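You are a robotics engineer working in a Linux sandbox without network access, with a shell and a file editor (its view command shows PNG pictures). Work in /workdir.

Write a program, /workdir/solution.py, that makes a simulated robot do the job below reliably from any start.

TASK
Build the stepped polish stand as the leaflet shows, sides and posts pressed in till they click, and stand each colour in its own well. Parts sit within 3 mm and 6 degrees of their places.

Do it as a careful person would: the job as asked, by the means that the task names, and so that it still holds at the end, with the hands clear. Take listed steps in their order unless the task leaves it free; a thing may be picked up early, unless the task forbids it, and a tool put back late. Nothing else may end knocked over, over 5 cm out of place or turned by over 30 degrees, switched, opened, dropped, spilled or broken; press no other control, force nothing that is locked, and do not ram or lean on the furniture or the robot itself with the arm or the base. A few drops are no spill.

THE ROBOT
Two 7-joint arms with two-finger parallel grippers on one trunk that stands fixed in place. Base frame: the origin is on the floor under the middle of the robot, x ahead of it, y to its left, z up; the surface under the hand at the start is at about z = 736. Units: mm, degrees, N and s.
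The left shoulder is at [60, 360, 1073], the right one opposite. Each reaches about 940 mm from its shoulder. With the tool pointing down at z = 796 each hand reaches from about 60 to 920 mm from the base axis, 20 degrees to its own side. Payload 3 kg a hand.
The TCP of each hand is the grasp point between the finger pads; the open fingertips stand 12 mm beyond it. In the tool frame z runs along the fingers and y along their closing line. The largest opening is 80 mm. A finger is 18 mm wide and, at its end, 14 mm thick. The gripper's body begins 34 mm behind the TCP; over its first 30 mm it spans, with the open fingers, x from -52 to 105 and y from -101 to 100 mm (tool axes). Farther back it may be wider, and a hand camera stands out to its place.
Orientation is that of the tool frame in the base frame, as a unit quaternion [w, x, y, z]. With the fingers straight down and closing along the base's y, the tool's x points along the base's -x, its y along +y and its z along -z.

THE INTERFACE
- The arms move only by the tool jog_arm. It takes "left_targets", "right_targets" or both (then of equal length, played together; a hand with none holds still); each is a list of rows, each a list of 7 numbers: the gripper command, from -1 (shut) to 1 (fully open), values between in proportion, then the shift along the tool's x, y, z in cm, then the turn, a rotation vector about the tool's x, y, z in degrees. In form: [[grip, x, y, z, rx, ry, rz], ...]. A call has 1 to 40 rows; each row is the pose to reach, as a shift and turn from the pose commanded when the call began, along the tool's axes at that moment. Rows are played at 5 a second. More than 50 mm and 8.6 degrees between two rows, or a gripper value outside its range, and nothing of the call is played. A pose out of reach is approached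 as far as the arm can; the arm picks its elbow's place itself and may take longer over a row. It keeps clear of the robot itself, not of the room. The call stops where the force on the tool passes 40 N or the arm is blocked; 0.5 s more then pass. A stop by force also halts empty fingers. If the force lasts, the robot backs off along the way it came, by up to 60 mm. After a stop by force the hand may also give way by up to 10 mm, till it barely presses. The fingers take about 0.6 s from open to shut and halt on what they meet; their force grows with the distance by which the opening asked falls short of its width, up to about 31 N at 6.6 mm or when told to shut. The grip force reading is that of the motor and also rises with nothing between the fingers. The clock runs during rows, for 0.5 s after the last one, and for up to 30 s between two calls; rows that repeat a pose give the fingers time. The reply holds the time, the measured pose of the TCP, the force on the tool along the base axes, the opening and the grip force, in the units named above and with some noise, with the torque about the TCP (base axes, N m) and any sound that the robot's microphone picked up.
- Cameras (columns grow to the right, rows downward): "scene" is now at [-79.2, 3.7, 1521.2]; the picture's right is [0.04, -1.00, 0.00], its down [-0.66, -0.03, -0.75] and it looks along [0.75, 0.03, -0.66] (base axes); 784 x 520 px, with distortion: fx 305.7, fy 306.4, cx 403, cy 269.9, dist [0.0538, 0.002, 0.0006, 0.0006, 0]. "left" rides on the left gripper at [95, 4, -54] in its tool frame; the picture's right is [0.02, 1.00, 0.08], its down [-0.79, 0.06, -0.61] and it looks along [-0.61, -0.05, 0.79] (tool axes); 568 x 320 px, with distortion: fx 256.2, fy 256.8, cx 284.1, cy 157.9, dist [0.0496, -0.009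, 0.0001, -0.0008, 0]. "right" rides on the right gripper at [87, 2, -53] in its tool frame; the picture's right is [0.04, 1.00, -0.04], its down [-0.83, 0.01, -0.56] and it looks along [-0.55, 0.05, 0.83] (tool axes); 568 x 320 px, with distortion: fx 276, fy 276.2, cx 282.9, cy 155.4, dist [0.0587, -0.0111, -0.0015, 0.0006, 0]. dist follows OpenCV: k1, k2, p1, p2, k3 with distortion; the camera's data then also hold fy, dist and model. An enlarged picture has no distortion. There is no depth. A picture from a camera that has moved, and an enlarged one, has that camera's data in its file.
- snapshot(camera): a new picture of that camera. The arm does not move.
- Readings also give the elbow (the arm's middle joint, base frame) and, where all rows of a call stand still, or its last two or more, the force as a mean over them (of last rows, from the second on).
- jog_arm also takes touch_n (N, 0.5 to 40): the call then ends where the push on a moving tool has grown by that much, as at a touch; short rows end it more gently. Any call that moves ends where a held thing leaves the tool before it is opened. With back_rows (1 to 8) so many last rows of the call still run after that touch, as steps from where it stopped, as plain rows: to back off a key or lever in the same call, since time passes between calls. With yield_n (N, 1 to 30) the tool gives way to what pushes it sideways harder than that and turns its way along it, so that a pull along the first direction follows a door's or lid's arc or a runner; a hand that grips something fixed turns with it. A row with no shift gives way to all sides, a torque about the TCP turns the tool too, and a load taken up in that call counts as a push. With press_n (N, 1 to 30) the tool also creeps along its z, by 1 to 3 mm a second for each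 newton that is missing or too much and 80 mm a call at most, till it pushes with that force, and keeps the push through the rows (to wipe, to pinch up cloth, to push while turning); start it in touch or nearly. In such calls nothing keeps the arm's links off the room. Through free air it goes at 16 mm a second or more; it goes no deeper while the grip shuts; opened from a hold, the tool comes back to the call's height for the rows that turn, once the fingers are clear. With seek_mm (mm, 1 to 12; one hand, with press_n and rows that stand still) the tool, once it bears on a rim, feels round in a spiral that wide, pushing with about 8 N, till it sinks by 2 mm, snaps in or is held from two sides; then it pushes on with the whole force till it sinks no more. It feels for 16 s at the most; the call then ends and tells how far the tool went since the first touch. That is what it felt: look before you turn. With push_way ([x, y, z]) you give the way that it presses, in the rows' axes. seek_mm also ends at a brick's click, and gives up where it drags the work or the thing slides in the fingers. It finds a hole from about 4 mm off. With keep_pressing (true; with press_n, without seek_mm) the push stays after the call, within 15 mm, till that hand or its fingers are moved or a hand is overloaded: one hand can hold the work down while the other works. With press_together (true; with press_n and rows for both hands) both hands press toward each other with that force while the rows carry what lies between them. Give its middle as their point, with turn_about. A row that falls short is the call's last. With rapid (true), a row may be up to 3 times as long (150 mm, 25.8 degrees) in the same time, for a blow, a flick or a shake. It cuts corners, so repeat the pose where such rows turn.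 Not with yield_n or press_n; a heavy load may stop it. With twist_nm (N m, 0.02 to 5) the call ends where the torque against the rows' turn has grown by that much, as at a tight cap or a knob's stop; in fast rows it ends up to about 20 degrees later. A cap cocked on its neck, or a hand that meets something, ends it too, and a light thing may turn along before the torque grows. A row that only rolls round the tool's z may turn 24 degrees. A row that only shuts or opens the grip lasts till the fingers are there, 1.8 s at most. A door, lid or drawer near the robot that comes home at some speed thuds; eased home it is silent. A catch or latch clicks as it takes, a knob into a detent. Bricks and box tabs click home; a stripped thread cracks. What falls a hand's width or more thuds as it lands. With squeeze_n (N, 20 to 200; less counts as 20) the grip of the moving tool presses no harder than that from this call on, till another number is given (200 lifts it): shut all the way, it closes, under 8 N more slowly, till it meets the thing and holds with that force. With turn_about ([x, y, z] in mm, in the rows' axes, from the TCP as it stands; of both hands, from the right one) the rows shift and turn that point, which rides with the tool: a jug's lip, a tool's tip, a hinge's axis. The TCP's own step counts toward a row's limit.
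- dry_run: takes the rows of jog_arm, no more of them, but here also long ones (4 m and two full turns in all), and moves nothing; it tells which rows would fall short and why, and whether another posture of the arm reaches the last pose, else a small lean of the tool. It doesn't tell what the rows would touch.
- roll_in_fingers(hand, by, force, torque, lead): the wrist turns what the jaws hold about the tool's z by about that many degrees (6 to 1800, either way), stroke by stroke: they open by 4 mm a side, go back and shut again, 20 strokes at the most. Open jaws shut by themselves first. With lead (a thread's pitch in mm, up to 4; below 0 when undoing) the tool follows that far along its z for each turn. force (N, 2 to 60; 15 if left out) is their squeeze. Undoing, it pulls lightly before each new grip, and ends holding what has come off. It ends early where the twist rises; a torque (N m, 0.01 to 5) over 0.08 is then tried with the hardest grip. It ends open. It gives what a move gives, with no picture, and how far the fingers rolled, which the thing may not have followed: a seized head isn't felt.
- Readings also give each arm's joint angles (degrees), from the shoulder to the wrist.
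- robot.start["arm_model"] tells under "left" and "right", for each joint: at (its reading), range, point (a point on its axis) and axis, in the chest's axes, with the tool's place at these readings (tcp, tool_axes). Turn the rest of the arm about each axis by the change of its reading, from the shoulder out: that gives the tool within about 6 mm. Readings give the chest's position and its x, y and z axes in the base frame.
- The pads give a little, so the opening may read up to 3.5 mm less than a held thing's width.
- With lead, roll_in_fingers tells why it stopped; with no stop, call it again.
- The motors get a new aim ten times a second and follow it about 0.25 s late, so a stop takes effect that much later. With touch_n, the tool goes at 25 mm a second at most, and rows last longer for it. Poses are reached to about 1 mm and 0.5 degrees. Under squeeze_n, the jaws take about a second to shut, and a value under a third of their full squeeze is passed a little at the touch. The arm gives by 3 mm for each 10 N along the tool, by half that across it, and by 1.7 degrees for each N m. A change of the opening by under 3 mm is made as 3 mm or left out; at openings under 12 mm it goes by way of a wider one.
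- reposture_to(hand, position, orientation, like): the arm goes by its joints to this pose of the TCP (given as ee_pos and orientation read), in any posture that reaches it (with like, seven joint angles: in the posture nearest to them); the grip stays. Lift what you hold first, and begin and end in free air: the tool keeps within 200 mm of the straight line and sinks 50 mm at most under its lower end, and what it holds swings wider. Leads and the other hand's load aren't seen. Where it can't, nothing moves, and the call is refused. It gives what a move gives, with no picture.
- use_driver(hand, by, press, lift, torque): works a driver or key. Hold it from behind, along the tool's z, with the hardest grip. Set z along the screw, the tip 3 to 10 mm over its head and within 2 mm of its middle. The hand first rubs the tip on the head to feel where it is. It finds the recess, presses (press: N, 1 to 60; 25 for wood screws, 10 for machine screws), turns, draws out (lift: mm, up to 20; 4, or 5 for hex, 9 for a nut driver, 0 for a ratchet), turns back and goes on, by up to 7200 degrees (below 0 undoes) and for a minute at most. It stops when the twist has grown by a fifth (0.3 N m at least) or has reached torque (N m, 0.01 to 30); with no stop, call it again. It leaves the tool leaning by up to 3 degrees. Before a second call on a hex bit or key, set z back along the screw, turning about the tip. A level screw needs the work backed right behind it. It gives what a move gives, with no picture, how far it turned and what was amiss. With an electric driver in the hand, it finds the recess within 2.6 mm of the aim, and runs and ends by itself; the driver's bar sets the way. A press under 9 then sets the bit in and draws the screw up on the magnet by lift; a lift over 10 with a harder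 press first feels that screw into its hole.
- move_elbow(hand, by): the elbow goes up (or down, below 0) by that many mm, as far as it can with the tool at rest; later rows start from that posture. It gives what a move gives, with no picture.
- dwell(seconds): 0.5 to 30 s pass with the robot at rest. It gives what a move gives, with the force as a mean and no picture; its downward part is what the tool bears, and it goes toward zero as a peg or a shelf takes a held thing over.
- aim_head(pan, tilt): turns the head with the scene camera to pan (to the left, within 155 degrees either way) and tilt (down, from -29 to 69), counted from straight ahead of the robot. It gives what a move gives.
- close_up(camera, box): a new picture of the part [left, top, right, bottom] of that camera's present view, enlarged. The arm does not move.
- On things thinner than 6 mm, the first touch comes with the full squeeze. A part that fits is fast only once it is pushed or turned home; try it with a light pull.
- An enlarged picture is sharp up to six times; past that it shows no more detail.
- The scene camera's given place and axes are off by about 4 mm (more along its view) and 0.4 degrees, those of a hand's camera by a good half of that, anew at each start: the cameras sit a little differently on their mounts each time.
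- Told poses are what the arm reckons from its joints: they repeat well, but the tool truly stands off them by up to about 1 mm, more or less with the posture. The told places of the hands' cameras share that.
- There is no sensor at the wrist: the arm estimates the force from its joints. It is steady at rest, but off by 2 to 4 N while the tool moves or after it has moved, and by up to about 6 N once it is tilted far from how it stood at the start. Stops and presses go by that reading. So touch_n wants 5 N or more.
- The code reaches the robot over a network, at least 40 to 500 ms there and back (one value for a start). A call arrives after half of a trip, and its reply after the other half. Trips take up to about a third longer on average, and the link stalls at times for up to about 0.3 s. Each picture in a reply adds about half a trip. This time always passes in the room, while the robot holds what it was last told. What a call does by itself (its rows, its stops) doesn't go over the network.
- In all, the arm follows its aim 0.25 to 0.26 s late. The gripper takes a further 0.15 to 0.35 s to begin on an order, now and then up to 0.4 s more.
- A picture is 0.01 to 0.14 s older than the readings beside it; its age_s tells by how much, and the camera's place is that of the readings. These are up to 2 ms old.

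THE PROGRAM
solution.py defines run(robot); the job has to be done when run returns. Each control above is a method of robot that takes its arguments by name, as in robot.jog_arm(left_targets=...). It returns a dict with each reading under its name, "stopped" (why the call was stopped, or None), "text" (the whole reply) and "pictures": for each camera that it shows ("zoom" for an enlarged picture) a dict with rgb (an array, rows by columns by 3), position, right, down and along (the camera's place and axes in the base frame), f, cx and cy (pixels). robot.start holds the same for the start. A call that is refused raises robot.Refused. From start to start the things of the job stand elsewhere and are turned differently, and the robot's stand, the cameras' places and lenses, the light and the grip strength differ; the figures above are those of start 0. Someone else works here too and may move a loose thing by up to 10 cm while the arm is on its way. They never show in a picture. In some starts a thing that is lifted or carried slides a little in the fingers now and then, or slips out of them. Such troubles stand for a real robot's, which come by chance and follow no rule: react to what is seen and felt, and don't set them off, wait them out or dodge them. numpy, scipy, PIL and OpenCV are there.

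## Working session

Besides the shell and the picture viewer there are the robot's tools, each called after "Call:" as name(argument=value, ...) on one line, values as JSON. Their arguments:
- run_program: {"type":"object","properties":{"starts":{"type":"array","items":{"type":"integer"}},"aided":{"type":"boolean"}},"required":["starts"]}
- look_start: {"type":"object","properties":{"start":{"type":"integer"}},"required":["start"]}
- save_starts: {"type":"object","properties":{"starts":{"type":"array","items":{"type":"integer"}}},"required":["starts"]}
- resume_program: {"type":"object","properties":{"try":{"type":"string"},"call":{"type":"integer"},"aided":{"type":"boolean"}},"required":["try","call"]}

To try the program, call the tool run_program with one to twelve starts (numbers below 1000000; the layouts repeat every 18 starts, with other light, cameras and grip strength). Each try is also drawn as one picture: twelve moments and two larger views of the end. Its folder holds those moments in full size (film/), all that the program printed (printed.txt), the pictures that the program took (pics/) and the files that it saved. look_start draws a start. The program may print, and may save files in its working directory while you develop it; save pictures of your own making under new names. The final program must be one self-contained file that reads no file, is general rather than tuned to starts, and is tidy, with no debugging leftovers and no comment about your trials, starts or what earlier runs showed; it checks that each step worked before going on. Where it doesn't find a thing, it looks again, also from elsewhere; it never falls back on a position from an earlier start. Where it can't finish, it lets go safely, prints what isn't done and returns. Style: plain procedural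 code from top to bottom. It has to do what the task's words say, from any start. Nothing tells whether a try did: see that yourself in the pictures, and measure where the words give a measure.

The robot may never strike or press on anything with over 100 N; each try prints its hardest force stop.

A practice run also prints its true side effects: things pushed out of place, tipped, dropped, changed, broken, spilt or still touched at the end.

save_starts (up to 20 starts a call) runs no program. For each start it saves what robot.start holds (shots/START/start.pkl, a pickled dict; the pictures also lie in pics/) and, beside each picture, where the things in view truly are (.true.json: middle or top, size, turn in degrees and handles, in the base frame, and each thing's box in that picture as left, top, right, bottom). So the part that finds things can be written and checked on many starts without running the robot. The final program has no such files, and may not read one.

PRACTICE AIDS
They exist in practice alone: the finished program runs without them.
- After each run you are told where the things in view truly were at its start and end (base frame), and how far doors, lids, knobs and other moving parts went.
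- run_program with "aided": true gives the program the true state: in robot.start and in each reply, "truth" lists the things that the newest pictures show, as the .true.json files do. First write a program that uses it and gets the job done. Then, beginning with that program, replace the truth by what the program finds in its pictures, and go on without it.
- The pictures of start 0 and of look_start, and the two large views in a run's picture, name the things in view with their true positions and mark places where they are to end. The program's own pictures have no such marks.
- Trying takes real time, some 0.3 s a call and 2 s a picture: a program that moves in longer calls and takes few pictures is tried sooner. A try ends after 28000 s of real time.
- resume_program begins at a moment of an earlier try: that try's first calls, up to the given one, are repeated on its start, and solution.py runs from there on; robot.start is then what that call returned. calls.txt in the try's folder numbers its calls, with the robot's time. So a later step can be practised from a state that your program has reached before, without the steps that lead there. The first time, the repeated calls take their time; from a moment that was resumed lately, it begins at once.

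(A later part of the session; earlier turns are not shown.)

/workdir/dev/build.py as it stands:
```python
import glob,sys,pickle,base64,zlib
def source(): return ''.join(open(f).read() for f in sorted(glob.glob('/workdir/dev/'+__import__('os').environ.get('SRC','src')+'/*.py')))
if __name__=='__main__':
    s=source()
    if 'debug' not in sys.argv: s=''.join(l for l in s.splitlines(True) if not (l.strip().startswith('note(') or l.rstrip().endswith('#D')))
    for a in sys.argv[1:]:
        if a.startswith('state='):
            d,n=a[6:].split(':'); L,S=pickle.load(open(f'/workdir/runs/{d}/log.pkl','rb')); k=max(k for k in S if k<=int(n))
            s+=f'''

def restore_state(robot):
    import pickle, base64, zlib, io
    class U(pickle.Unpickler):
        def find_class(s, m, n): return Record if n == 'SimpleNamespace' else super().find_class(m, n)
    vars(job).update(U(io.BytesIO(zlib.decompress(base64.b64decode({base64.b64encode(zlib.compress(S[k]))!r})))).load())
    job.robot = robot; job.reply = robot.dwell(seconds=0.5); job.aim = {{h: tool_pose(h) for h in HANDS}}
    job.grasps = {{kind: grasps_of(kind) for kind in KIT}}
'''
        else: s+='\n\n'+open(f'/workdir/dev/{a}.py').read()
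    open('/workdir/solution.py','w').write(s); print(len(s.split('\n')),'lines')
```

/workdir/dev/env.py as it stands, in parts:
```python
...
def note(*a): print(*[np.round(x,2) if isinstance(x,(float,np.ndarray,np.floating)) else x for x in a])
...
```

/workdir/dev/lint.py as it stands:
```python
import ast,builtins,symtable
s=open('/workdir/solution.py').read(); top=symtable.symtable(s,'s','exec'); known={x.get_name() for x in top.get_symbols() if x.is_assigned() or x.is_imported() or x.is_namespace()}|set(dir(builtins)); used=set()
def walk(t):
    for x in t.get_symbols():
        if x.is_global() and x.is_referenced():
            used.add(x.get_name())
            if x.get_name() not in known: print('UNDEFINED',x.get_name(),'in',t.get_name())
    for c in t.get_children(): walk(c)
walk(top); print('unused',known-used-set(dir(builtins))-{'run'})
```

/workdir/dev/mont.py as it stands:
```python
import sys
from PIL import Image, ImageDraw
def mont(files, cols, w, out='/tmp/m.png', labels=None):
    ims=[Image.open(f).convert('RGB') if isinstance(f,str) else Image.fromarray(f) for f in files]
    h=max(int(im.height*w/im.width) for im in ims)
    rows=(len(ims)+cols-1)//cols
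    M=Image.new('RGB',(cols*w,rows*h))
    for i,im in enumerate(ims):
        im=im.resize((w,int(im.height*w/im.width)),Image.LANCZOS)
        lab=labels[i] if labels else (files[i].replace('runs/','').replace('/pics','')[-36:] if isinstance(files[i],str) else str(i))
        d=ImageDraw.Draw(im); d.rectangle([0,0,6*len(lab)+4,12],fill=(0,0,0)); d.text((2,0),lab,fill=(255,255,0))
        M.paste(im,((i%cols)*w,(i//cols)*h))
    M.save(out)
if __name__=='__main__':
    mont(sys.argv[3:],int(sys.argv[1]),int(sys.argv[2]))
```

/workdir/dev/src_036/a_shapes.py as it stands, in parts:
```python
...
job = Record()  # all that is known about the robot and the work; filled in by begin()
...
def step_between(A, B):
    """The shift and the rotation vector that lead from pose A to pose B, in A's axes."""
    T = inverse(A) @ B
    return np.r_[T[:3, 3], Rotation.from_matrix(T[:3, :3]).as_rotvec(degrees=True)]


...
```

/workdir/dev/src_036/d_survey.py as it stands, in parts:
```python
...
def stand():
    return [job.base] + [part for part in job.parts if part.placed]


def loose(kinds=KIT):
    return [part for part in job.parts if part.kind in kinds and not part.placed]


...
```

Call:
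run_program(starts=[419,422,416,418,420,425,428,429,414,423,427,431])

```text
start 419: the program ran to its end; ended at 1280 s after 723 calls; force stops 0; side effects: none; picture: runs/036_start419/film.png
truly, at the start (base frame, mm): header sign middle [799.0, 323.0, 774.0], turned 86.0 degrees; bottle ledge middle [579.0, 306.0, 754.0], turned 101.0 degrees; green tester bottle middle [595.0, -230.0, 785.0], turned -64.0 degrees; beige tester bottle middle [587.0, -173.0, 785.0], turned 88.0 degrees; pink tester bottle middle [649.0, -289.0, 785.0], turned -100.0 degrees; red tester bottle middle [722.0, -218.0, 785.0], turned 62.0 degrees; bottle ledge middle [647.0, 311.0, 754.0], turned 101.0 degrees; blue tester bottle middle [597.0, -294.0, 785.0], turned 74.0 degrees; teal tester bottle middle [654.0, -247.0, 785.0], turned -134.0 degrees; black tester bottle middle [634.0, -180.0, 785.0], turned -149.0 degrees; orange tester bottle middle [717.0, -288.0, 785.0], turned 23.0 degrees; bottle ledge middle [745.0, 307.0, 754.0], turned 87.0 degrees; purple tester bottle middle [598.0, -97.0, 785.0], turned -5.0 degrees; white tester bottle middle [648.0, -95.0, 785.0], turned -6.0 degrees; brown tester bottle middle [718.0, -158.0, 785.0], turned -102.0 degrees; yellow tester bottle middle [730.0, -107.0, 785.0], turned 66.0 degrees
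truly, at the end (base frame, mm): header sign middle [807.0, 59.0, 945.0], turned 92.0 degrees; bottle ledge middle [721.0, 56.0, 817.0], turned 92.0 degrees; green tester bottle middle [673.0, 116.0, 822.0], turned -159.0 degrees; beige tester bottle middle [675.0, 74.0, 822.0], turned 18.0 degrees; pink tester bottle middle [676.0, 33.0, 822.0], turned -118.0 degrees; red tester bottle middle [677.0, -7.0, 822.0], turned 46.0 degrees; bottle ledge middle [767.0, 58.0, 847.0], turned -88.0 degrees; blue tester bottle middle [719.0, 118.0, 851.0], turned -4.0 degrees; teal tester bottle middle [721.0, 78.0, 851.0], turned 124.0 degrees; black tester bottle middle [722.0, 37.0, 851.0], turned -103.0 degrees; orange tester bottle middle [723.0, -5.0, 851.0], turned -54.0 degrees; bottle ledge middle [675.0, 53.0, 788.0], turned 92.0 degrees; purple tester bottle middle [765.0, 120.0, 881.0], turned 69.0 degrees; white tester bottle middle [767.0, 79.0, 881.0], turned 122.0 degrees; brown tester bottle middle [769.0, 38.0, 881.0], turned -77.0 degrees; yellow tester bottle middle [771.0, -3.0, 881.0], turned 19.0 degrees
Setback: the ledge is not in the fingers
Setback: the ledge is not in the fingers
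Setback: the bottle is not in the fingers

start 422: the program ran to its end; ended at 970 s after 241 calls; force stops 0; side effects: none; picture: runs/036_start422/film.png
truly, at the start (base frame, mm): header sign middle [586.0, 645.0, 768.0], turned 121.0 degrees; bottle ledge middle [417.0, 528.0, 749.0], turned -59.0 degrees; green tester bottle middle [708.0, 253.0, 778.0], turned 165.0 degrees; beige tester bottle middle [772.0, 149.0, 778.0], turned -25.0 degrees; pink tester bottle middle [786.0, 96.0, 778.0], turned 164.0 degrees; red tester bottle middle [658.0, 163.0, 778.0], turned 25.0 degrees; bottle ledge middle [473.0, 571.0, 749.0], turned 118.0 degrees; blue tester bottle middle [699.0, 45.0, 778.0], turned -51.0 degrees; teal tester bottle middle [602.0, 184.0, 778.0], turned -100.0 degrees; black tester bottle middle [662.0, 96.0, 778.0], turned -167.0 degrees; orange tester bottle middle [741.0, 39.0, 778.0], turned 62.0 degrees; bottle ledge middle [523.0, 620.0, 749.0], turned 127.0 degrees; purple tester bottle middle [623.0, 121.0, 778.0], turned 136.0 degrees; white tester bottle middle [702.0, 108.0, 778.0], turned 176.0 degrees; brown tester bottle middle [639.0, 210.0, 778.0], turned 153.0 degrees; yellow tester bottle middle [745.0, 193.0, 778.0], turned 162.0 degrees
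truly, at the end (base frame, mm): header sign middle [586.0, 645.0, 768.0], turned 121.0 degrees; bottle ledge middle [417.0, 528.0, 749.0], turned -59.0 degrees; green tester bottle middle [708.0, 253.0, 778.0], turned 165.0 degrees; beige tester bottle middle [772.0, 149.0, 778.0], turned -25.0 degrees; pink tester bottle middle [786.0, 96.0, 778.0], turned 164.0 degrees; red tester bottle middle [658.0, 163.0, 778.0], turned 25.0 degrees; bottle ledge middle [473.0, 571.0, 749.0], turned 118.0 degrees; blue tester bottle middle [699.0, 45.0, 778.0], turned -51.0 degrees; teal tester bottle middle [602.0, 184.0, 778.0], turned -100.0 degrees; black tester bottle middle [662.0, 96.0, 778.0], turned -167.0 degrees; orange tester bottle middle [741.0, 39.0, 778.0], turned 62.0 degrees; bottle ledge middle [523.0, 620.0, 749.0], turned 127.0 degrees; purple tester bottle middle [623.0, 121.0, 778.0], turned 136.0 degrees; white tester bottle middle [702.0, 108.0, 778.0], turned 176.0 degrees; brown tester bottle middle [639.0, 210.0, 778.0], turned 153.0 degrees; yellow tester bottle middle [745.0, 193.0, 778.0], turned 162.0 degrees
Setback: stopped in row 10 (left hand): the force on the tool changed by as much as was asked; the commanded pose now lies on the row's line, as far along as the tool got
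Setback: no way was found to fetch the right post
Setback: no way was found to fetch the right post
Setback: no way was found to fetch the right post
Setback: no way was found to fetch the right post
Setback: no way was found to fetch the right post
Setback: no way was found to fetch the right post
Setback: no way was found to fetch the right post
Setback: no way was found to fetch the right post
Setback: no way was found to fetch the right post
Setback: no way was found to fetch the right post
Setback: no way was found to fetch the right post
Setback: no way was found to fetch the right post
Setback: no way was found to fetch the right post
Setback: no way was found to fetch the right post
Setback: no way was found to fetch the right post
Setback: no way was found to fetch the right post
Setback: no way was found to fetch the right post
Setback: no way was found to fetch the right post
Setback: no way was found to fetch the right post
Setback: no way was found to fetch the right post
Not done: the right post
Not done: the sign
Not done: the bottom ledge
Not done: the middle ledge
Not done: the top ledge
Not done: the bottle 1 of the top ledge
Not done: the bottle 2 of the top ledge
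Not done: the bottle 3 of the top ledge
Not done: the bottle 4 of the top ledge
Not done: the bottle 1 of the middle ledge
Not done: the bottle 2 of the middle ledge
Not done: the bottle 3 of the middle ledge
Not done: the bottle 4 of the middle ledge
Not done: the bottle 1 of the bottom ledge
Not done: the bottle 2 of the bottom ledge
Not done: the bottle 3 of the bottom ledge
Not done: the bottle 4 of the bottom ledge

start 416: the program ran to its end; ended at 1098 s after 598 calls; force stops 0; side effects: none; picture: runs/036_start416/film.png
truly, at the start (base frame, mm): header sign middle [805.0, 313.0, 777.0], turned 93.0 degrees; bottle ledge middle [580.0, 303.0, 758.0], turned 79.0 degrees; black tester bottle middle [695.0, -92.0, 787.0], turned 92.0 degrees; beige tester bottle middle [712.0, -249.0, 787.0], turned 110.0 degrees; pink tester bottle middle [649.0, -308.0, 787.0], turned -92.0 degrees; red tester bottle middle [734.0, -294.0, 787.0], turned 67.0 degrees; bottle ledge middle [658.0, 283.0, 758.0], turned 86.0 degrees; teal tester bottle middle [643.0, -105.0, 787.0], turned 132.0 degrees; yellow tester bottle middle [607.0, -174.0, 787.0], turned 174.0 degrees; blue tester bottle middle [648.0, -160.0, 787.0], turned -126.0 degrees; purple tester bottle middle [596.0, -218.0, 787.0], turned -74.0 degrees; bottle ledge middle [731.0, 331.0, 758.0], turned 94.0 degrees; green tester bottle middle [699.0, -177.0, 787.0], turned 107.0 degrees; white tester bottle middle [624.0, -278.0, 787.0], turned -61.0 degrees; brown tester bottle middle [587.0, -99.0, 787.0], turned 157.0 degrees; orange tester bottle middle [650.0, -238.0, 787.0], turned 14.0 degrees
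truly, at the end (base frame, mm): header sign middle [798.0, 57.0, 943.0], turned 93.0 degrees; bottle ledge middle [670.0, 50.0, 790.0], turned 93.0 degrees; black tester bottle middle [668.0, 110.0, 824.0], turned 2.0 degrees; beige tester bottle middle [670.0, 70.0, 824.0], turned 126.0 degrees; pink tester bottle middle [671.0, 31.0, 824.0], turned -47.0 degrees; red tester bottle middle [673.0, -10.0, 824.0], turned 64.0 degrees; bottle ledge middle [715.0, 51.0, 819.0], turned 93.0 degrees; teal tester bottle middle [712.0, 111.0, 852.0], turned 159.0 degrees; yellow tester bottle middle [714.0, 71.0, 852.0], turned 126.0 degrees; blue tester bottle middle [716.0, 32.0, 852.0], turned 113.0 degrees; purple tester bottle middle [718.0, -8.0, 852.0], turned -105.0 degrees; bottle ledge middle [760.0, 54.0, 847.0], turned 93.0 degrees; green tester bottle middle [757.0, 114.0, 881.0], turned -29.0 degrees; white tester bottle middle [760.0, 74.0, 881.0], turned 0.0 degrees; brown tester bottle middle [761.0, 34.0, 881.0], turned -97.0 degrees; orange tester bottle middle [764.0, -6.0, 881.0], turned -32.0 degrees
Setback: the ledge is not in the fingers
Setback: the ledge is not in the fingers

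start 418: the program ran to its end; ended at 1056 s after 596 calls; force stops 0; side effects: none; picture: runs/036_start418/film.png
truly, at the start (base frame, mm): header sign middle [847.0, 140.0, 771.0], turned 82.0 degrees; bottle ledge middle [621.0, 161.0, 753.0], turned 99.0 degrees; white tester bottle middle [615.0, -267.0, 782.0], turned 154.0 degrees; beige tester bottle middle [664.0, -256.0, 782.0], turned -36.0 degrees; pink tester bottle middle [578.0, -243.0, 782.0], turned 117.0 degrees; red tester bottle middle [648.0, -457.0, 782.0], turned -60.0 degrees; bottle ledge middle [703.0, 173.0, 753.0], turned 86.0 degrees; green tester bottle middle [547.0, -295.0, 782.0], turned -173.0 degrees; black tester bottle middle [557.0, -351.0, 782.0], turned 178.0 degrees; yellow tester bottle middle [614.0, -411.0, 782.0], turned -50.0 degrees; purple tester bottle middle [543.0, -428.0, 782.0], turned -131.0 degrees; bottle ledge middle [777.0, 165.0, 753.0], turned 79.0 degrees; orange tester bottle middle [654.0, -384.0, 782.0], turned 18.0 degrees; teal tester bottle middle [626.0, -310.0, 782.0], turned -75.0 degrees; brown tester bottle middle [614.0, -365.0, 782.0], turned 119.0 degrees; blue tester bottle middle [678.0, -317.0, 782.0], turned 111.0 degrees
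truly, at the end (base frame, mm): header sign middle [791.0, -108.0, 937.0], turned 82.0 degrees; bottle ledge middle [664.0, -91.0, 785.0], turned 82.0 degrees; white tester bottle middle [672.0, -32.0, 818.0], turned 52.0 degrees; beige tester bottle middle [667.0, -72.0, 818.0], turned -80.0 degrees; pink tester bottle middle [661.0, -110.0, 818.0], turned 28.0 degrees; red tester bottle middle [655.0, -150.0, 818.0], turned -61.0 degrees; bottle ledge middle [707.0, -97.0, 813.0], turned 82.0 degrees; green tester bottle middle [716.0, -38.0, 846.0], turned 39.0 degrees; black tester bottle middle [710.0, -77.0, 846.0], turned 134.0 degrees; yellow tester bottle middle [705.0, -117.0, 846.0], turned -20.0 degrees; purple tester bottle middle [699.0, -157.0, 846.0], turned 143.0 degrees; bottle ledge middle [751.0, -104.0, 841.0], turned 82.0 degrees; orange tester bottle middle [759.0, -44.0, 875.0], turned -117.0 degrees; teal tester bottle middle [754.0, -84.0, 875.0], turned -174.0 degrees; brown tester bottle middle [749.0, -123.0, 875.0], turned -38.0 degrees; blue tester bottle middle [744.0, -163.0, 875.0], turned 11.0 degrees

start 420: the program ran to its end; ended at 1073 s after 619 calls; force stops 0; side effects: none; picture: runs/036_start420/film.png
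truly, at the start (base frame, mm): header sign middle [885.0, 84.0, 766.0], turned 77.0 degrees; bottle ledge middle [665.0, 149.0, 747.0], turned -110.0 degrees; black tester bottle middle [576.0, -265.0, 777.0], turned 151.0 degrees; beige tester bottle middle [679.0, -353.0, 777.0], turned -138.0 degrees; pink tester bottle middle [602.0, -400.0, 777.0], turned 62.0 degrees; red tester bottle middle [539.0, -334.0, 777.0], turned -151.0 degrees; bottle ledge middle [751.0, 122.0, 747.0], turned 78.0 degrees; white tester bottle middle [625.0, -267.0, 777.0], turned -83.0 degrees; orange tester bottle middle [663.0, -400.0, 777.0], turned -93.0 degrees; blue tester bottle middle [610.0, -361.0, 777.0], turned -139.0 degrees; teal tester bottle middle [560.0, -384.0, 777.0], turned 59.0 degrees; bottle ledge middle [809.0, 80.0, 747.0], turned 72.0 degrees; green tester bottle middle [586.0, -484.0, 777.0], turned 141.0 degrees; purple tester bottle middle [518.0, -484.0, 777.0], turned 164.0 degrees; brown tester bottle middle [693.0, -307.0, 777.0], turned -48.0 degrees; yellow tester bottle middle [655.0, -482.0, 777.0], turned 91.0 degrees
truly, at the end (base frame, mm): header sign middle [807.0, -165.0, 935.0], turned -103.0 degrees; bottle ledge middle [680.0, -135.0, 780.0], turned -103.0 degrees; black tester bottle middle [694.0, -76.0, 813.0], turned -30.0 degrees; beige tester bottle middle [685.0, -114.0, 813.0], turned 138.0 degrees; pink tester bottle middle [676.0, -154.0, 813.0], turned -12.0 degrees; red tester bottle middle [666.0, -194.0, 813.0], turned 134.0 degrees; bottle ledge middle [724.0, -146.0, 808.0], turned 77.0 degrees; white tester bottle middle [738.0, -87.0, 842.0], turned 112.0 degrees; orange tester bottle middle [729.0, -127.0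, 842.0], turned 145.0 degrees; blue tester bottle middle [720.0, -166.0, 842.0], turned 105.0 degrees; teal tester bottle middle [711.0, -205.0, 842.0], turned -31.0 degrees; bottle ledge middle [768.0, -155.0, 837.0], turned 77.0 degrees; green tester bottle middle [782.0, -96.0, 871.0], turned 37.0 degrees; purple tester bottle middle [772.0, -135.0, 871.0], turned 89.0 degrees; brown tester bottle middle [763.0, -175.0, 871.0], turned -153.0 degrees; yellow tester bottle middle [755.0, -214.0, 871.0], turned 20.0 degrees
Setback: the sign does not lie as expected

start 425: the program ran to its end; ended at 1507 s after 795 calls; force stops 0; side effects: none; picture: runs/036_start425/film.png
truly, at the start (base frame, mm): header sign middle [778.0, 471.0, 770.0], turned 104.0 degrees; bottle ledge middle [554.0, 399.0, 751.0], turned 94.0 degrees; green tester bottle middle [703.0, -37.0, 781.0], turned 175.0 degrees; beige tester bottle middle [697.0, -209.0, 781.0], turned -10.0 degrees; pink tester bottle middle [800.0, -84.0, 781.0], turned -80.0 degrees; red tester bottle middle [665.0, -85.0, 781.0], turned -24.0 degrees; bottle ledge middle [624.0, 428.0, 751.0], turned 99.0 degrees; blue tester bottle middle [729.0, -138.0, 781.0], turned -15.0 degrees; teal tester bottle middle [771.0, 1.0, 781.0], turned 35.0 degrees; black tester bottle middle [791.0, -166.0, 781.0], turned 153.0 degrees; orange tester bottle middle [657.0, 3.0, 781.0], turned -40.0 degrees; bottle ledge middle [703.0, 439.0, 751.0], turned 91.0 degrees; purple tester bottle middle [692.0, -120.0, 781.0], turned -19.0 degrees; white tester bottle middle [739.0, -198.0, 781.0], turned 175.0 degrees; brown tester bottle middle [715.0, 28.0, 781.0], turned 1.0 degrees; yellow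 tester bottle middle [775.0, -42.0, 781.0], turned -171.0 degrees
truly, at the end (base frame, mm): header sign middle [821.0, 207.0, 944.0], turned 104.0 degrees; bottle ledge middle [781.0, 197.0, 844.0], turned -77.0 degrees; green tester bottle middle [677.0, 237.0, 819.0], turned -122.0 degrees; beige tester bottle middle [687.0, 195.0, 819.0], turned -67.0 degrees; pink tester bottle middle [696.0, 155.0, 819.0], turned -92.0 degrees; red tester bottle middle [706.0, 115.0, 819.0], turned -49.0 degrees; bottle ledge middle [736.0, 187.0, 814.0], turned 104.0 degrees; blue tester bottle middle [722.0, 247.0, 849.0], turned 2.0 degrees; teal tester bottle middle [732.0, 207.0, 849.0], turned 4.0 degrees; black tester bottle middle [741.0, 167.0, 849.0], turned 99.0 degrees; orange tester bottle middle [752.0, 127.0, 849.0], turned 66.0 degrees; bottle ledge middle [691.0, 175.0, 784.0], turned 103.0 degrees; purple tester bottle middle [767.0, 257.0, 878.0], turned 7.0 degrees; white tester bottle middle [777.0, 218.0, 878.0], turned -131.0 degrees; brown tester bottle middle [786.0, 177.0, 878.0], turned 32.0 degrees; yellow tester bottle middle [796.0, 137.0, 878.0], turned 177.0 degrees
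Setback: the ledge is not in the fingers
Setback: the ledge is not in the fingers
Setback: the bottle is not in the fingers

start 428: the program ran to its end; ended at 1223 s after 658 calls; force stops 0; side effects: none; picture: runs/036_start428/film.png
truly, at the start (base frame, mm): header sign middle [722.0, 456.0, 771.0], turned 105.0 degrees; bottle ledge middle [521.0, 416.0, 752.0], turned 106.0 degrees; green tester bottle middle [702.0, -163.0, 781.0], turned 177.0 degrees; beige tester bottle middle [733.0, -29.0, 781.0], turned 174.0 degrees; pink tester bottle middle [648.0, 13.0, 781.0], turned 3.0 degrees; red tester bottle middle [605.0, -12.0, 781.0], turned 155.0 degrees; bottle ledge middle [600.0, 400.0, 752.0], turned -84.0 degrees; blue tester bottle middle [685.0, -34.0, 781.0], turned 17.0 degrees; teal tester bottle middle [772.0, -139.0, 781.0], turned -70.0 degrees; black tester bottle middle [659.0, -155.0, 781.0], turned -37.0 degrees; orange tester bottle middle [713.0, 35.0, 781.0], turned 79.0 degrees; bottle ledge middle [669.0, 433.0, 752.0], turned 101.0 degrees; purple tester bottle middle [752.0, -82.0, 781.0], turned 0.0 degrees; white tester bottle middle [680.0, -120.0, 781.0], turned -127.0 degrees; brown tester bottle middle [627.0, -125.0, 781.0], turned -60.0 degrees; yellow tester bottle middle [617.0, -64.0, 781.0], turned 26.0 degrees
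truly, at the end (base frame, mm): header sign middle [777.0, 200.0, 937.0], turned 105.0 degrees; bottle ledge middle [740.0, 190.0, 841.0], turned 105.0 degrees; green tester bottle middle [639.0, 227.0, 817.0], turned 100.0 degrees; beige tester bottle middle [649.0, 188.0, 817.0], turned 117.0 degrees; pink tester bottle middle [657.0, 150.0, 817.0], turned -87.0 degrees; red tester bottle middle [668.0, 111.0, 817.0], turned 125.0 degrees; bottle ledge middle [653.0, 169.0, 784.0], turned -76.0 degrees; blue tester bottle middle [681.0, 238.0, 846.0], turned 18.0 degrees; teal tester bottle middle [692.0, 199.0, 846.0], turned -100.0 degrees; black tester bottle middle [701.0, 161.0, 846.0], turned 5.0 degrees; orange tester bottle middle [711.0, 122.0, 846.0], turned 68.0 degrees; bottle ledge middle [696.0, 180.0, 813.0], turned 105.0 degrees; purple tester bottle middle [725.0, 249.0, 875.0], turned 104.0 degrees; white tester bottle middle [735.0, 210.0, 875.0], turned 46.0 degrees; brown tester bottle middle [745.0, 171.0, 875.0], turned -42.0 degrees; yellow tester bottle middle [755.0, 133.0, 875.0], turned -33.0 degrees
Setback: the ledge is not in the fingers

start 429: the program ran to its end; ended at 1108 s after 650 calls; force stops 0; side effects: none; picture: runs/036_start429/film.png
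truly, at the start (base frame, mm): header sign middle [796.0, 333.0, 765.0], turned 91.0 degrees; bottle ledge middle [588.0, 326.0, 746.0], turned -68.0 degrees; black tester bottle middle [732.0, -85.0, 776.0], turned -31.0 degrees; beige tester bottle middle [709.0, -282.0, 776.0], turned 118.0 degrees; pink tester bottle middle [630.0, -119.0, 776.0], turned 151.0 degrees; red tester bottle middle [617.0, -215.0, 776.0], turned -131.0 degrees; bottle ledge middle [653.0, 334.0, 746.0], turned -71.0 degrees; white tester bottle middle [752.0, -138.0, 776.0], turned -162.0 degrees; orange tester bottle middle [637.0, -164.0, 776.0], turned 44.0 degrees; blue tester bottle middle [682.0, -210.0, 776.0], turned 68.0 degrees; teal tester bottle middle [695.0, -156.0, 776.0], turned 29.0 degrees; bottle ledge middle [732.0, 327.0, 746.0], turned -75.0 degrees; green tester bottle middle [667.0, -96.0, 776.0], turned 155.0 degrees; purple tester bottle middle [738.0, -219.0, 776.0], turned -31.0 degrees; brown tester bottle middle [752.0, -266.0, 776.0], turned 41.0 degrees; yellow tester bottle middle [624.0, -297.0, 776.0], turned -26.0 degrees
truly, at the end (base frame, mm): header sign middle [821.0, 77.0, 936.0], turned 95.0 degrees; bottle ledge middle [736.0, 70.0, 808.0], turned -85.0 degrees; black tester bottle middle [685.0, 127.0, 813.0], turned -91.0 degrees; beige tester bottle middle [688.0, 86.0, 813.0], turned 64.0 degrees; pink tester bottle middle [692.0, 45.0, 813.0], turned 134.0 degrees; red tester bottle middle [695.0, 4.0, 813.0], turned -177.0 degrees; bottle ledge middle [782.0, 74.0, 838.0], turned 95.0 degrees; white tester bottle middle [732.0, 131.0, 842.0], turned 105.0 degrees; orange tester bottle middle [734.0, 90.0, 842.0], turned 103.0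 degrees; blue tester bottle middle [738.0, 51.0, 842.0], turned -37.0 degrees; teal tester bottle middle [741.0, 9.0, 842.0], turned -63.0 degrees; bottle ledge middle [690.0, 66.0, 779.0], turned -85.0 degrees; green tester bottle middle [777.0, 135.0, 872.0], turned 170.0 degrees; purple tester bottle middle [779.0, 95.0, 872.0], turned -120.0 degrees; brown tester bottle middle [783.0, 54.0, 872.0], turned -52.0 degrees; yellow tester bottle middle [787.0, 13.0, 872.0], turned -89.0 degrees
Setback: the side is not in the fingers

start 414: the program ran to its end; ended at 932 s after 582 calls; force stops 0; side effects: none; picture: runs/036_start414/film.png
truly, at the start (base frame, mm): header sign middle [829.0, 291.0, 768.0], turned 92.0 degrees; bottle ledge middle [613.0, 293.0, 750.0], turned 83.0 degrees; black tester bottle middle [692.0, -127.0, 779.0], turned 102.0 degrees; beige tester bottle middle [729.0, -305.0, 779.0], turned -9.0 degrees; pink tester bottle middle [607.0, -124.0, 779.0], turned -77.0 degrees; red tester bottle middle [729.0, -114.0, 779.0], turned 50.0 degrees; bottle ledge middle [692.0, 281.0, 750.0], turned 90.0 degrees; teal tester bottle middle [671.0, -259.0, 779.0], turned -120.0 degrees; yellow tester bottle middle [676.0, -311.0, 779.0], turned -32.0 degrees; blue tester bottle middle [638.0, -289.0, 779.0], turned 62.0 degrees; purple tester bottle middle [733.0, -254.0, 779.0], turned 60.0 degrees; bottle ledge middle [768.0, 280.0, 750.0], turned 97.0 degrees; green tester bottle middle [723.0, -176.0, 779.0], turned 109.0 degrees; white tester bottle middle [634.0, -240.0, 779.0], turned -39.0 degrees; brown tester bottle middle [676.0, -172.0, 779.0], turned -115.0 degrees; orange tester bottle middle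 [638.0, -194.0, 779.0], turned 77.0 degrees
truly, at the end (base frame, mm): header sign middle [819.0, 39.0, 931.0], turned 92.0 degrees; bottle ledge middle [694.0, 34.0, 781.0], turned 92.0 degrees; black tester bottle middle [692.0, 92.0, 814.0], turned 57.0 degrees; beige tester bottle middle [694.0, 53.0, 814.0], turned -6.0 degrees; pink tester bottle middle [695.0, 14.0, 814.0], turned -62.0 degrees; red tester bottle middle [697.0, -24.0, 814.0], turned 37.0 degrees; bottle ledge middle [738.0, 35.0, 809.0], turned 93.0 degrees; teal tester bottle middle [736.0, 93.0, 842.0], turned 174.0 degrees; yellow tester bottle middle [738.0, 55.0, 842.0], turned -107.0 degrees; blue tester bottle middle [740.0, 15.0, 842.0], turned 14.0 degrees; purple tester bottle middle [741.0, -24.0, 842.0], turned 141.0 degrees; bottle ledge middle [781.0, 37.0, 837.0], turned 93.0 degrees; green tester bottle middle [779.0, 95.0, 870.0], turned -28.0 degrees; white tester bottle middle [780.0, 57.0, 870.0], turned -6.0 degrees; brown tester bottle middle [783.0, 17.0, 870.0], turned 111.0 degrees; orange tester bottle middle [784.0, -22.0, 870.0], turned 107.0 degrees

start 423: the program ran to its end; ended at 997 s after 577 calls; force stops 0; side effects: none; picture: runs/036_start423/film.png
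truly, at the start (base frame, mm): header sign middle [853.0, 164.0, 780.0], turned 83.0 degrees; bottle ledge middle [621.0, 203.0, 761.0], turned 82.0 degrees; black tester bottle middle [599.0, -441.0, 791.0], turned -31.0 degrees; beige tester bottle middle [620.0, -376.0, 791.0], turned -20.0 degrees; pink tester bottle middle [581.0, -282.0, 791.0], turned 78.0 degrees; red tester bottle middle [647.0, -442.0, 791.0], turned -87.0 degrees; bottle ledge middle [688.0, 177.0, 761.0], turned 73.0 degrees; teal tester bottle middle [556.0, -225.0, 791.0], turned -125.0 degrees; yellow tester bottle middle [693.0, -233.0, 791.0], turned 66.0 degrees; blue tester bottle middle [633.0, -295.0, 791.0], turned -99.0 degrees; purple tester bottle middle [621.0, -251.0, 791.0], turned -129.0 degrees; bottle ledge middle [792.0, 175.0, 761.0], turned 85.0 degrees; green tester bottle middle [673.0, -277.0, 791.0], turned 76.0 degrees; white tester bottle middle [660.0, -358.0, 791.0], turned -125.0 degrees; brown tester bottle middle [567.0, -406.0, 791.0], turned -175.0 degrees; orange tester bottle middle [566.0, -343.0, 791.0], turned 109.0 degrees
truly, at the end (base frame, mm): header sign middle [799.0, -89.0, 948.0], turned 83.0 degrees; bottle ledge middle [671.0, -73.0, 794.0], turned 83.0 degrees; black tester bottle middle [678.0, -14.0, 828.0], turned -103.0 degrees; beige tester bottle middle [674.0, -54.0, 828.0], turned -2.0 degrees; pink tester bottle middle [669.0, -93.0, 828.0], turned 6.0 degrees; red tester bottle middle [664.0, -133.0, 828.0], turned -116.0 degrees; bottle ledge middle [715.0, -79.0, 823.0], turned 83.0 degrees; teal tester bottle middle [723.0, -19.0, 856.0], turned -79.0 degrees; yellow tester bottle middle [718.0, -59.0, 856.0],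 turned -39.0 degrees; blue tester bottle middle [713.0, -99.0, 856.0], turned 142.0 degrees; purple tester bottle middle [708.0, -139.0, 856.0], turned 141.0 degrees; bottle ledge middle [760.0, -85.0, 852.0], turned 83.0 degrees; green tester bottle middle [767.0, -25.0, 885.0], turned -45.0 degrees; white tester bottle middle [763.0, -65.0, 885.0], turned 71.0 degrees; brown tester bottle middle [758.0, -104.0, 885.0], turned 142.0 degrees; orange tester bottle middle [754.0, -144.0, 885.0], turned 51.0 degrees

start 427: the program ran to its end; ended at 1430 s after 766 calls; force stops 0; side effects: none; picture: runs/036_start427/film.png
truly, at the start (base frame, mm): header sign middle [850.0, 135.0, 774.0], turned 86.0 degrees; bottle ledge middle [649.0, 149.0, 755.0], turned 77.0 degrees; black tester bottle middle [673.0, -321.0, 785.0], turned 125.0 degrees; beige tester bottle middle [644.0, -392.0, 785.0], turned 28.0 degrees; pink tester bottle middle [613.0, -244.0, 785.0], turned 109.0 degrees; red tester bottle middle [567.0, -239.0, 785.0], turned 58.0 degrees; bottle ledge middle [715.0, 142.0, 755.0], turned 81.0 degrees; white tester bottle middle [660.0, -258.0, 785.0], turned 69.0 degrees; orange tester bottle middle [597.0, -374.0, 785.0], turned 81.0 degrees; blue tester bottle middle [559.0, -330.0, 785.0], turned -126.0 degrees; teal tester bottle middle [522.0, -386.0, 785.0], turned -35.0 degrees; bottle ledge middle [778.0, 132.0, 755.0], turned 77.0 degrees; green tester bottle middle [586.0, -435.0, 785.0], turned -123.0 degrees; purple tester bottle middle [513.0, -426.0, 785.0], turned 89.0 degrees; brown tester bottle middle [620.0, -313.0, 785.0], turned 25.0 degrees; yellow tester bottle middle [647.0, -474.0, 785.0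], turned 123.0 degrees
truly, at the end (base frame, mm): header sign middle [800.0, -127.0, 943.0], turned 80.0 degrees; bottle ledge middle [672.0, -104.0, 788.0], turned 79.0 degrees; black tester bottle middle [683.0, -45.0, 822.0], turned 49.0 degrees; beige tester bottle middle [676.0, -84.0, 822.0], turned -17.0 degrees; pink tester bottle middle [668.0, -124.0, 822.0], turned -57.0 degrees; red tester bottle middle [660.0, -163.0, 822.0], turned -63.0 degrees; bottle ledge middle [761.0, -120.0, 846.0], turned 79.0 degrees; white tester bottle middle [728.0, -52.0, 851.0], turned -23.0 degrees; orange tester bottle middle [720.0, -91.0, 851.0], turned -66.0 degrees; blue tester bottle middle [713.0, -132.0, 851.0], turned 143.0 degrees; teal tester bottle middle [705.0, -171.0, 851.0], turned -126.0 degrees; bottle ledge middle [717.0, -112.0, 817.0], turned 79.0 degrees; green tester bottle middle [773.0, -60.0, 880.0], turned 117.0 degrees; purple tester bottle middle [765.0, -100.0, 880.0], turned 13.0 degrees; brown tester bottle middle [758.0, -140.0, 880.0], turned 105.0 degrees; yellow tester bottle middle [750.0, -179.0, 880.0], turned 60.0 degrees
Setback: the post is not in the fingers
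Setback: the ledge is not in the fingers
Setback: stopped in row 9 (left hand): the force on the tool changed by as much as was asked; the commanded pose now lies on the row's line, as far along as the tool got
Setback: the bottle is not in the fingers

start 431: the program ran to its end; ended at 1126 s after 625 calls; force stops 0; side effects: none; picture: runs/036_start431/film.png
truly, at the start (base frame, mm): header sign middle [764.0, 414.0, 774.0], turned 100.0 degrees; bottle ledge middle [521.0, 388.0, 754.0], turned 101.0 degrees; green tester bottle middle [755.0, -234.0, 784.0], turned -97.0 degrees; beige tester bottle middle [686.0, -93.0, 784.0], turned -118.0 degrees; pink tester bottle middle [754.0, -134.0, 784.0], turned 91.0 degrees; red tester bottle middle [607.0, -124.0, 784.0], turned -149.0 degrees; bottle ledge middle [607.0, 383.0, 754.0], turned 103.0 degrees; blue tester bottle middle [656.0, -53.0, 784.0], turned 163.0 degrees; teal tester bottle middle [633.0, -161.0, 784.0], turned 178.0 degrees; black tester bottle middle [625.0, -245.0, 784.0], turned -115.0 degrees; orange tester bottle middle [733.0, -94.0, 784.0], turned 74.0 degrees; bottle ledge middle [696.0, 396.0, 754.0], turned 108.0 degrees; purple tester bottle middle [686.0, -208.0, 784.0], turned -117.0 degrees; white tester bottle middle [613.0, -68.0, 784.0], turned 82.0 degrees; brown tester bottle middle [674.0, -164.0, 784.0], turned -108.0 degrees; yellow tester bottle middle [736.0, -51.0, 784.0], turned -78.0 degrees
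truly, at the end (base frame, mm): header sign middle [788.0, 150.0, 945.0], turned 100.0 degrees; bottle ledge middle [748.0, 143.0, 846.0], turned -80.0 degrees; green tester bottle middle [648.0, 188.0, 822.0], turned -139.0 degrees; beige tester bottle middle [654.0, 148.0, 822.0], turned -146.0 degrees; pink tester bottle middle [662.0, 107.0, 822.0], turned 100.0 degrees; red tester bottle middle [668.0, 67.0, 822.0], turned 167.0 degrees; bottle ledge middle [658.0, 128.0, 788.0], turned 100.0 degrees; blue tester bottle middle [693.0, 195.0, 851.0], turned -164.0 degrees; teal tester bottle middle [700.0, 155.0, 851.0], turned 89.0 degrees; black tester bottle middle [707.0, 115.0, 851.0], turned 139.0 degrees; orange tester bottle middle [714.0, 74.0, 851.0], turned 156.0 degrees; bottle ledge middle [703.0, 135.0, 817.0], turned 100.0 degrees; purple tester bottle middle [737.0, 204.0, 881.0], turned 140.0 degrees; white tester bottle middle [745.0, 162.0, 881.0], turned 115.0 degrees; brown tester bottle middle [753.0, 122.0, 881.0], turned 168.0 degrees; yellow tester bottle middle [760.0, 82.0, 881.0], turned 178.0 degrees
Setback: the ledge is not in the fingers
```

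```bash
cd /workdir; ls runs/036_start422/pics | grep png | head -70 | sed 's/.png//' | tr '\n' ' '
```

```text
000_left 000_right 000_scene 003_scene 004_zoom 005_zoom 008_left 011_left 015_right 018_right 021_zoom 022_zoom 023_zoom 025_left 028_left 032_right 035_right 040_left 042_left 044_left 047_left 052_right 054_right 056_right 059_right 063_zoom 067_left 077_left 078_zoom 097_left 100_left 110_left 111_zoom 128_left 131_left 139_zoom 140_zoom 141_zoom 143_left 146_left 149_right 151_right 155_left 157_left 159_left 161_left 165_right 167_right 169_right 171_right 176_left 182_left 183_zoom 198_left 203_zoom 204_zoom 205_zoom 207_left 209_left 212_right 214_right 217_zoom 218_zoom 219_zoom 220_zoom 222_zoom 223_zoom 224_zoom 226_zoom 227_zoom 
```

```bash
cd /workdir/runs/036_start422/pics; python3 /workdir/dev/mont.py 2 640 022_zoom.png 035_right.png 131_left.png 140_zoom.png 151_right.png 176_left.png 204_zoom.png 214_right.png
```

```text
(no output)
```

View /tmp/m.png

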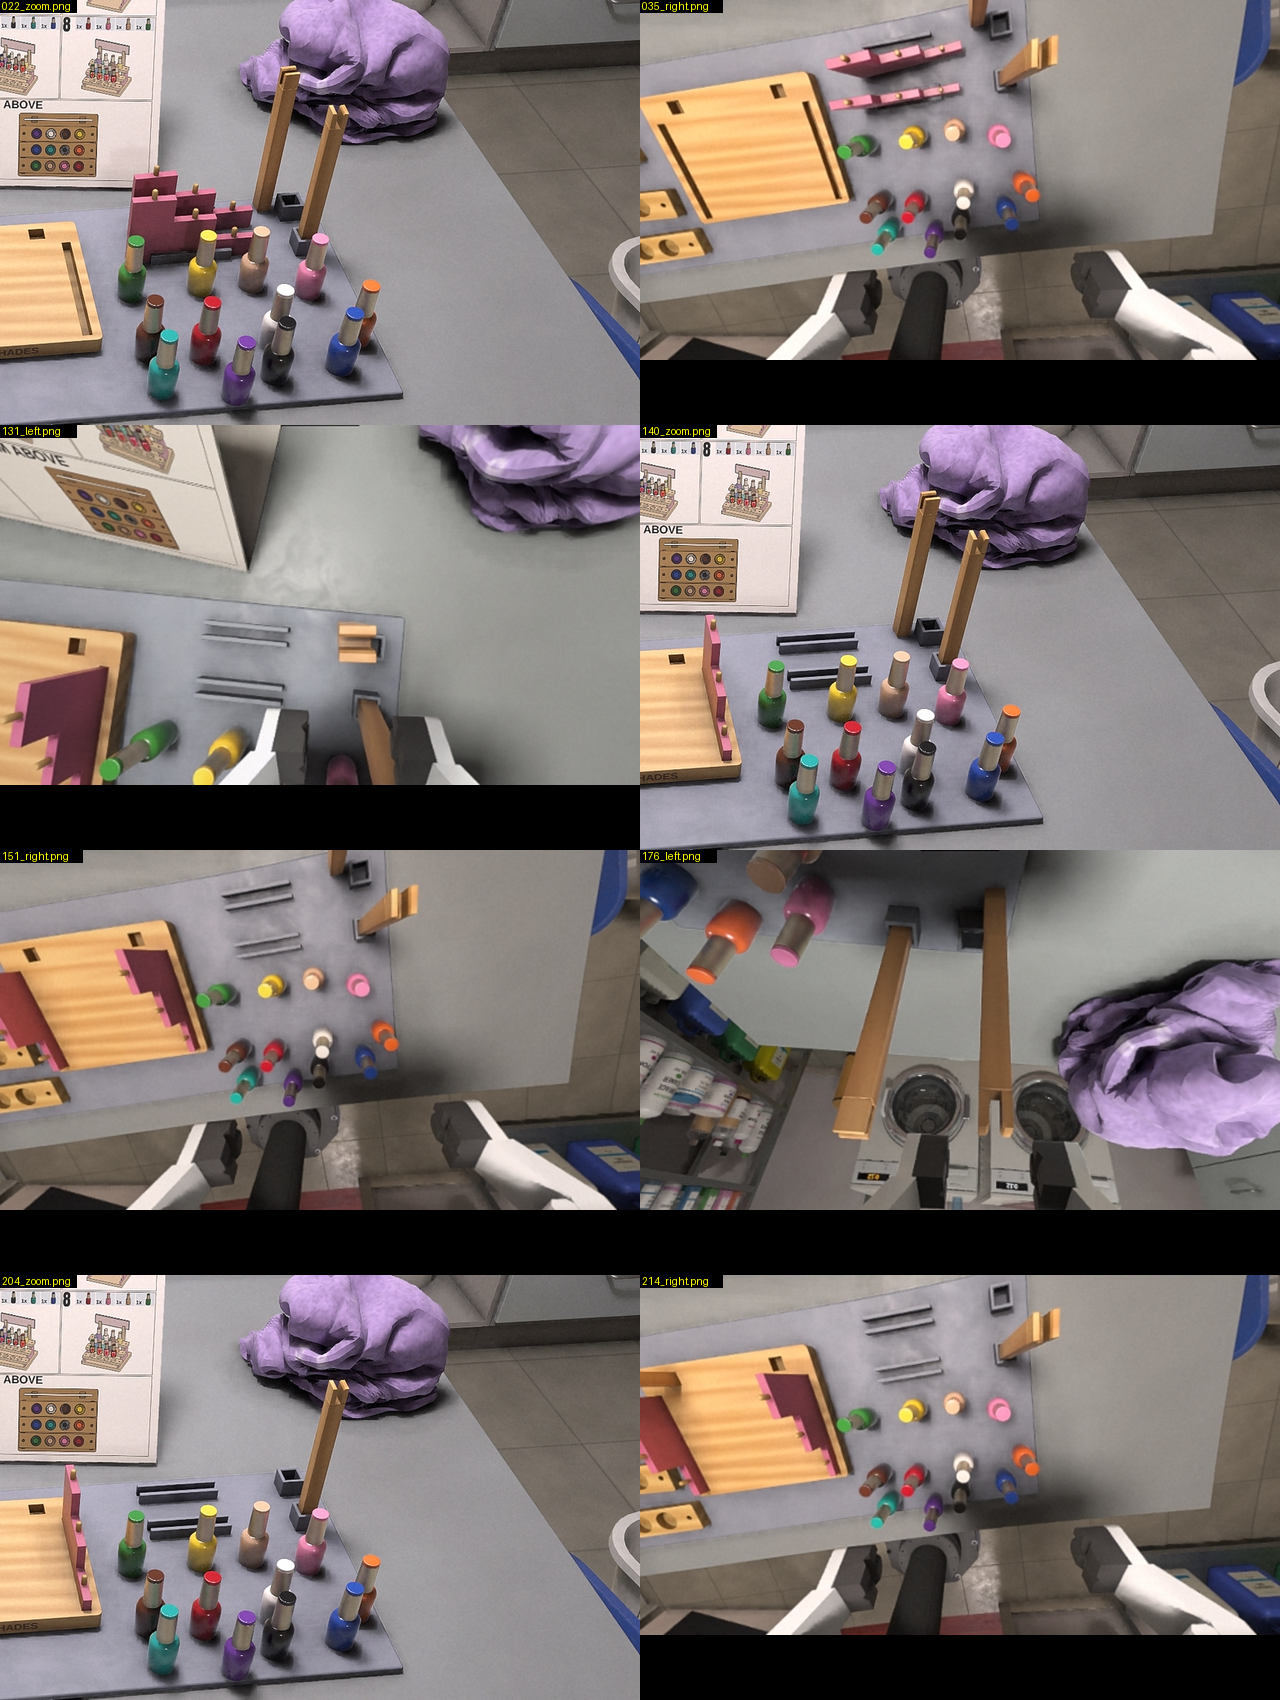

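```bash
cd /workdir/dev; cat > exp037.py <<'E'
_next = next_transfer
def next_transfer():
    for p in loose(['post']): note('POST', step_between(job.mat, p.T), p.votes)
    if len(stand()) >= 5 or len(job.attempts) > 11: raise KeyError('enough')
    return _next()
E
python3 build.py exp037 debug; python3 lint.py
```

```text
2280 lines
unused set()
```

Call:
run_program(starts=[422,314])

```text
start 422: the program ran to its end; ended at 536 s after 293 calls; force stops 0; side effects: none; picture: runs/037_start422/film.png
truly, at the start (base frame, mm): header sign middle [586.0, 645.0, 768.0], turned 121.0 degrees; bottle ledge middle [417.0, 528.0, 749.0], turned -59.0 degrees; green tester bottle middle [708.0, 253.0, 778.0], turned 165.0 degrees; beige tester bottle middle [772.0, 149.0, 778.0], turned -25.0 degrees; pink tester bottle middle [786.0, 96.0, 778.0], turned 164.0 degrees; red tester bottle middle [658.0, 163.0, 778.0], turned 25.0 degrees; bottle ledge middle [473.0, 571.0, 749.0], turned 118.0 degrees; blue tester bottle middle [699.0, 45.0, 778.0], turned -51.0 degrees; teal tester bottle middle [602.0, 184.0, 778.0], turned -100.0 degrees; black tester bottle middle [662.0, 96.0, 778.0], turned -167.0 degrees; orange tester bottle middle [741.0, 39.0, 778.0], turned 62.0 degrees; bottle ledge middle [523.0, 620.0, 749.0], turned 127.0 degrees; purple tester bottle middle [623.0, 121.0, 778.0], turned 136.0 degrees; white tester bottle middle [702.0, 108.0, 778.0], turned 176.0 degrees; brown tester bottle middle [639.0, 210.0, 778.0], turned 153.0 degrees; yellow tester bottle middle [745.0, 193.0, 778.0], turned 162.0 degrees
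truly, at the end (base frame, mm): header sign middle [586.0, 645.0, 768.0], turned 121.0 degrees; bottle ledge middle [418.0, 528.0, 749.0], turned -59.0 degrees; green tester bottle middle [708.0, 253.0, 778.0], turned 165.0 degrees; beige tester bottle middle [772.0, 149.0, 778.0], turned -25.0 degrees; pink tester bottle middle [786.0, 96.0, 778.0], turned 164.0 degrees; red tester bottle middle [659.0, 163.0, 778.0], turned 25.0 degrees; bottle ledge middle [473.0, 571.0, 749.0], turned 118.0 degrees; blue tester bottle middle [699.0, 44.0, 778.0], turned -51.0 degrees; teal tester bottle middle [602.0, 184.0, 778.0], turned -100.0 degrees; black tester bottle middle [662.0, 96.0, 778.0], turned -167.0 degrees; orange tester bottle middle [741.0, 38.0, 778.0], turned 62.0 degrees; bottle ledge middle [523.0, 620.0, 749.0], turned 127.0 degrees; purple tester bottle middle [623.0, 121.0, 778.0], turned 136.0 degrees; white tester bottle middle [702.0, 108.0, 778.0], turned 176.0 degrees; brown tester bottle middle [639.0, 210.0, 778.0], turned 153.0 degrees; yellow tester bottle middle [745.0, 193.0, 778.0], turned 162.0 degrees

start 314: the program ran to its end; ended at 280 s after 137 calls; force stops 0; side effects: none; picture: runs/037_start314/film.png
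truly, at the start (base frame, mm): header sign middle [586.0, 645.0, 768.0], turned 121.0 degrees; bottle ledge middle [417.0, 528.0, 749.0], turned -59.0 degrees; green tester bottle middle [708.0, 253.0, 778.0], turned 165.0 degrees; beige tester bottle middle [772.0, 149.0, 778.0], turned -25.0 degrees; pink tester bottle middle [786.0, 96.0, 778.0], turned 164.0 degrees; red tester bottle middle [658.0, 163.0, 778.0], turned 25.0 degrees; bottle ledge middle [473.0, 571.0, 749.0], turned 118.0 degrees; blue tester bottle middle [699.0, 45.0, 778.0], turned -51.0 degrees; teal tester bottle middle [602.0, 184.0, 778.0], turned -100.0 degrees; black tester bottle middle [662.0, 96.0, 778.0], turned -167.0 degrees; orange tester bottle middle [741.0, 39.0, 778.0], turned 62.0 degrees; bottle ledge middle [523.0, 620.0, 749.0], turned 127.0 degrees; purple tester bottle middle [623.0, 121.0, 778.0], turned 136.0 degrees; white tester bottle middle [702.0, 108.0, 778.0], turned 176.0 degrees; brown tester bottle middle [639.0, 210.0, 778.0], turned 153.0 degrees; yellow tester bottle middle [745.0, 193.0, 778.0], turned 162.0 degrees
truly, at the end (base frame, mm): header sign middle [586.0, 645.0, 768.0], turned 121.0 degrees; bottle ledge middle [417.0, 528.0, 749.0], turned -59.0 degrees; green tester bottle middle [708.0, 253.0, 778.0], turned 165.0 degrees; beige tester bottle middle [772.0, 149.0, 778.0], turned -25.0 degrees; pink tester bottle middle [786.0, 96.0, 778.0], turned 164.0 degrees; red tester bottle middle [658.0, 163.0, 778.0], turned 25.0 degrees; bottle ledge middle [473.0, 571.0, 749.0], turned 118.0 degrees; blue tester bottle middle [699.0, 45.0, 778.0], turned -51.0 degrees; teal tester bottle middle [602.0, 184.0, 778.0], turned -100.0 degrees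; black tester bottle middle [662.0, 96.0, 778.0], turned -167.0 degrees; orange tester bottle middle [741.0, 39.0, 778.0], turned 62.0 degrees; bottle ledge middle [523.0, 620.0, 749.0], turned 127.0 degrees; purple tester bottle middle [623.0, 121.0, 778.0], turned 136.0 degrees; white tester bottle middle [702.0, 108.0, 778.0], turned 176.0 degrees; brown tester bottle middle [639.0, 210.0, 778.0], turned 153.0 degrees; yellow tester bottle middle [745.0, 193.0, 778.0], turned 162.0 degrees
```

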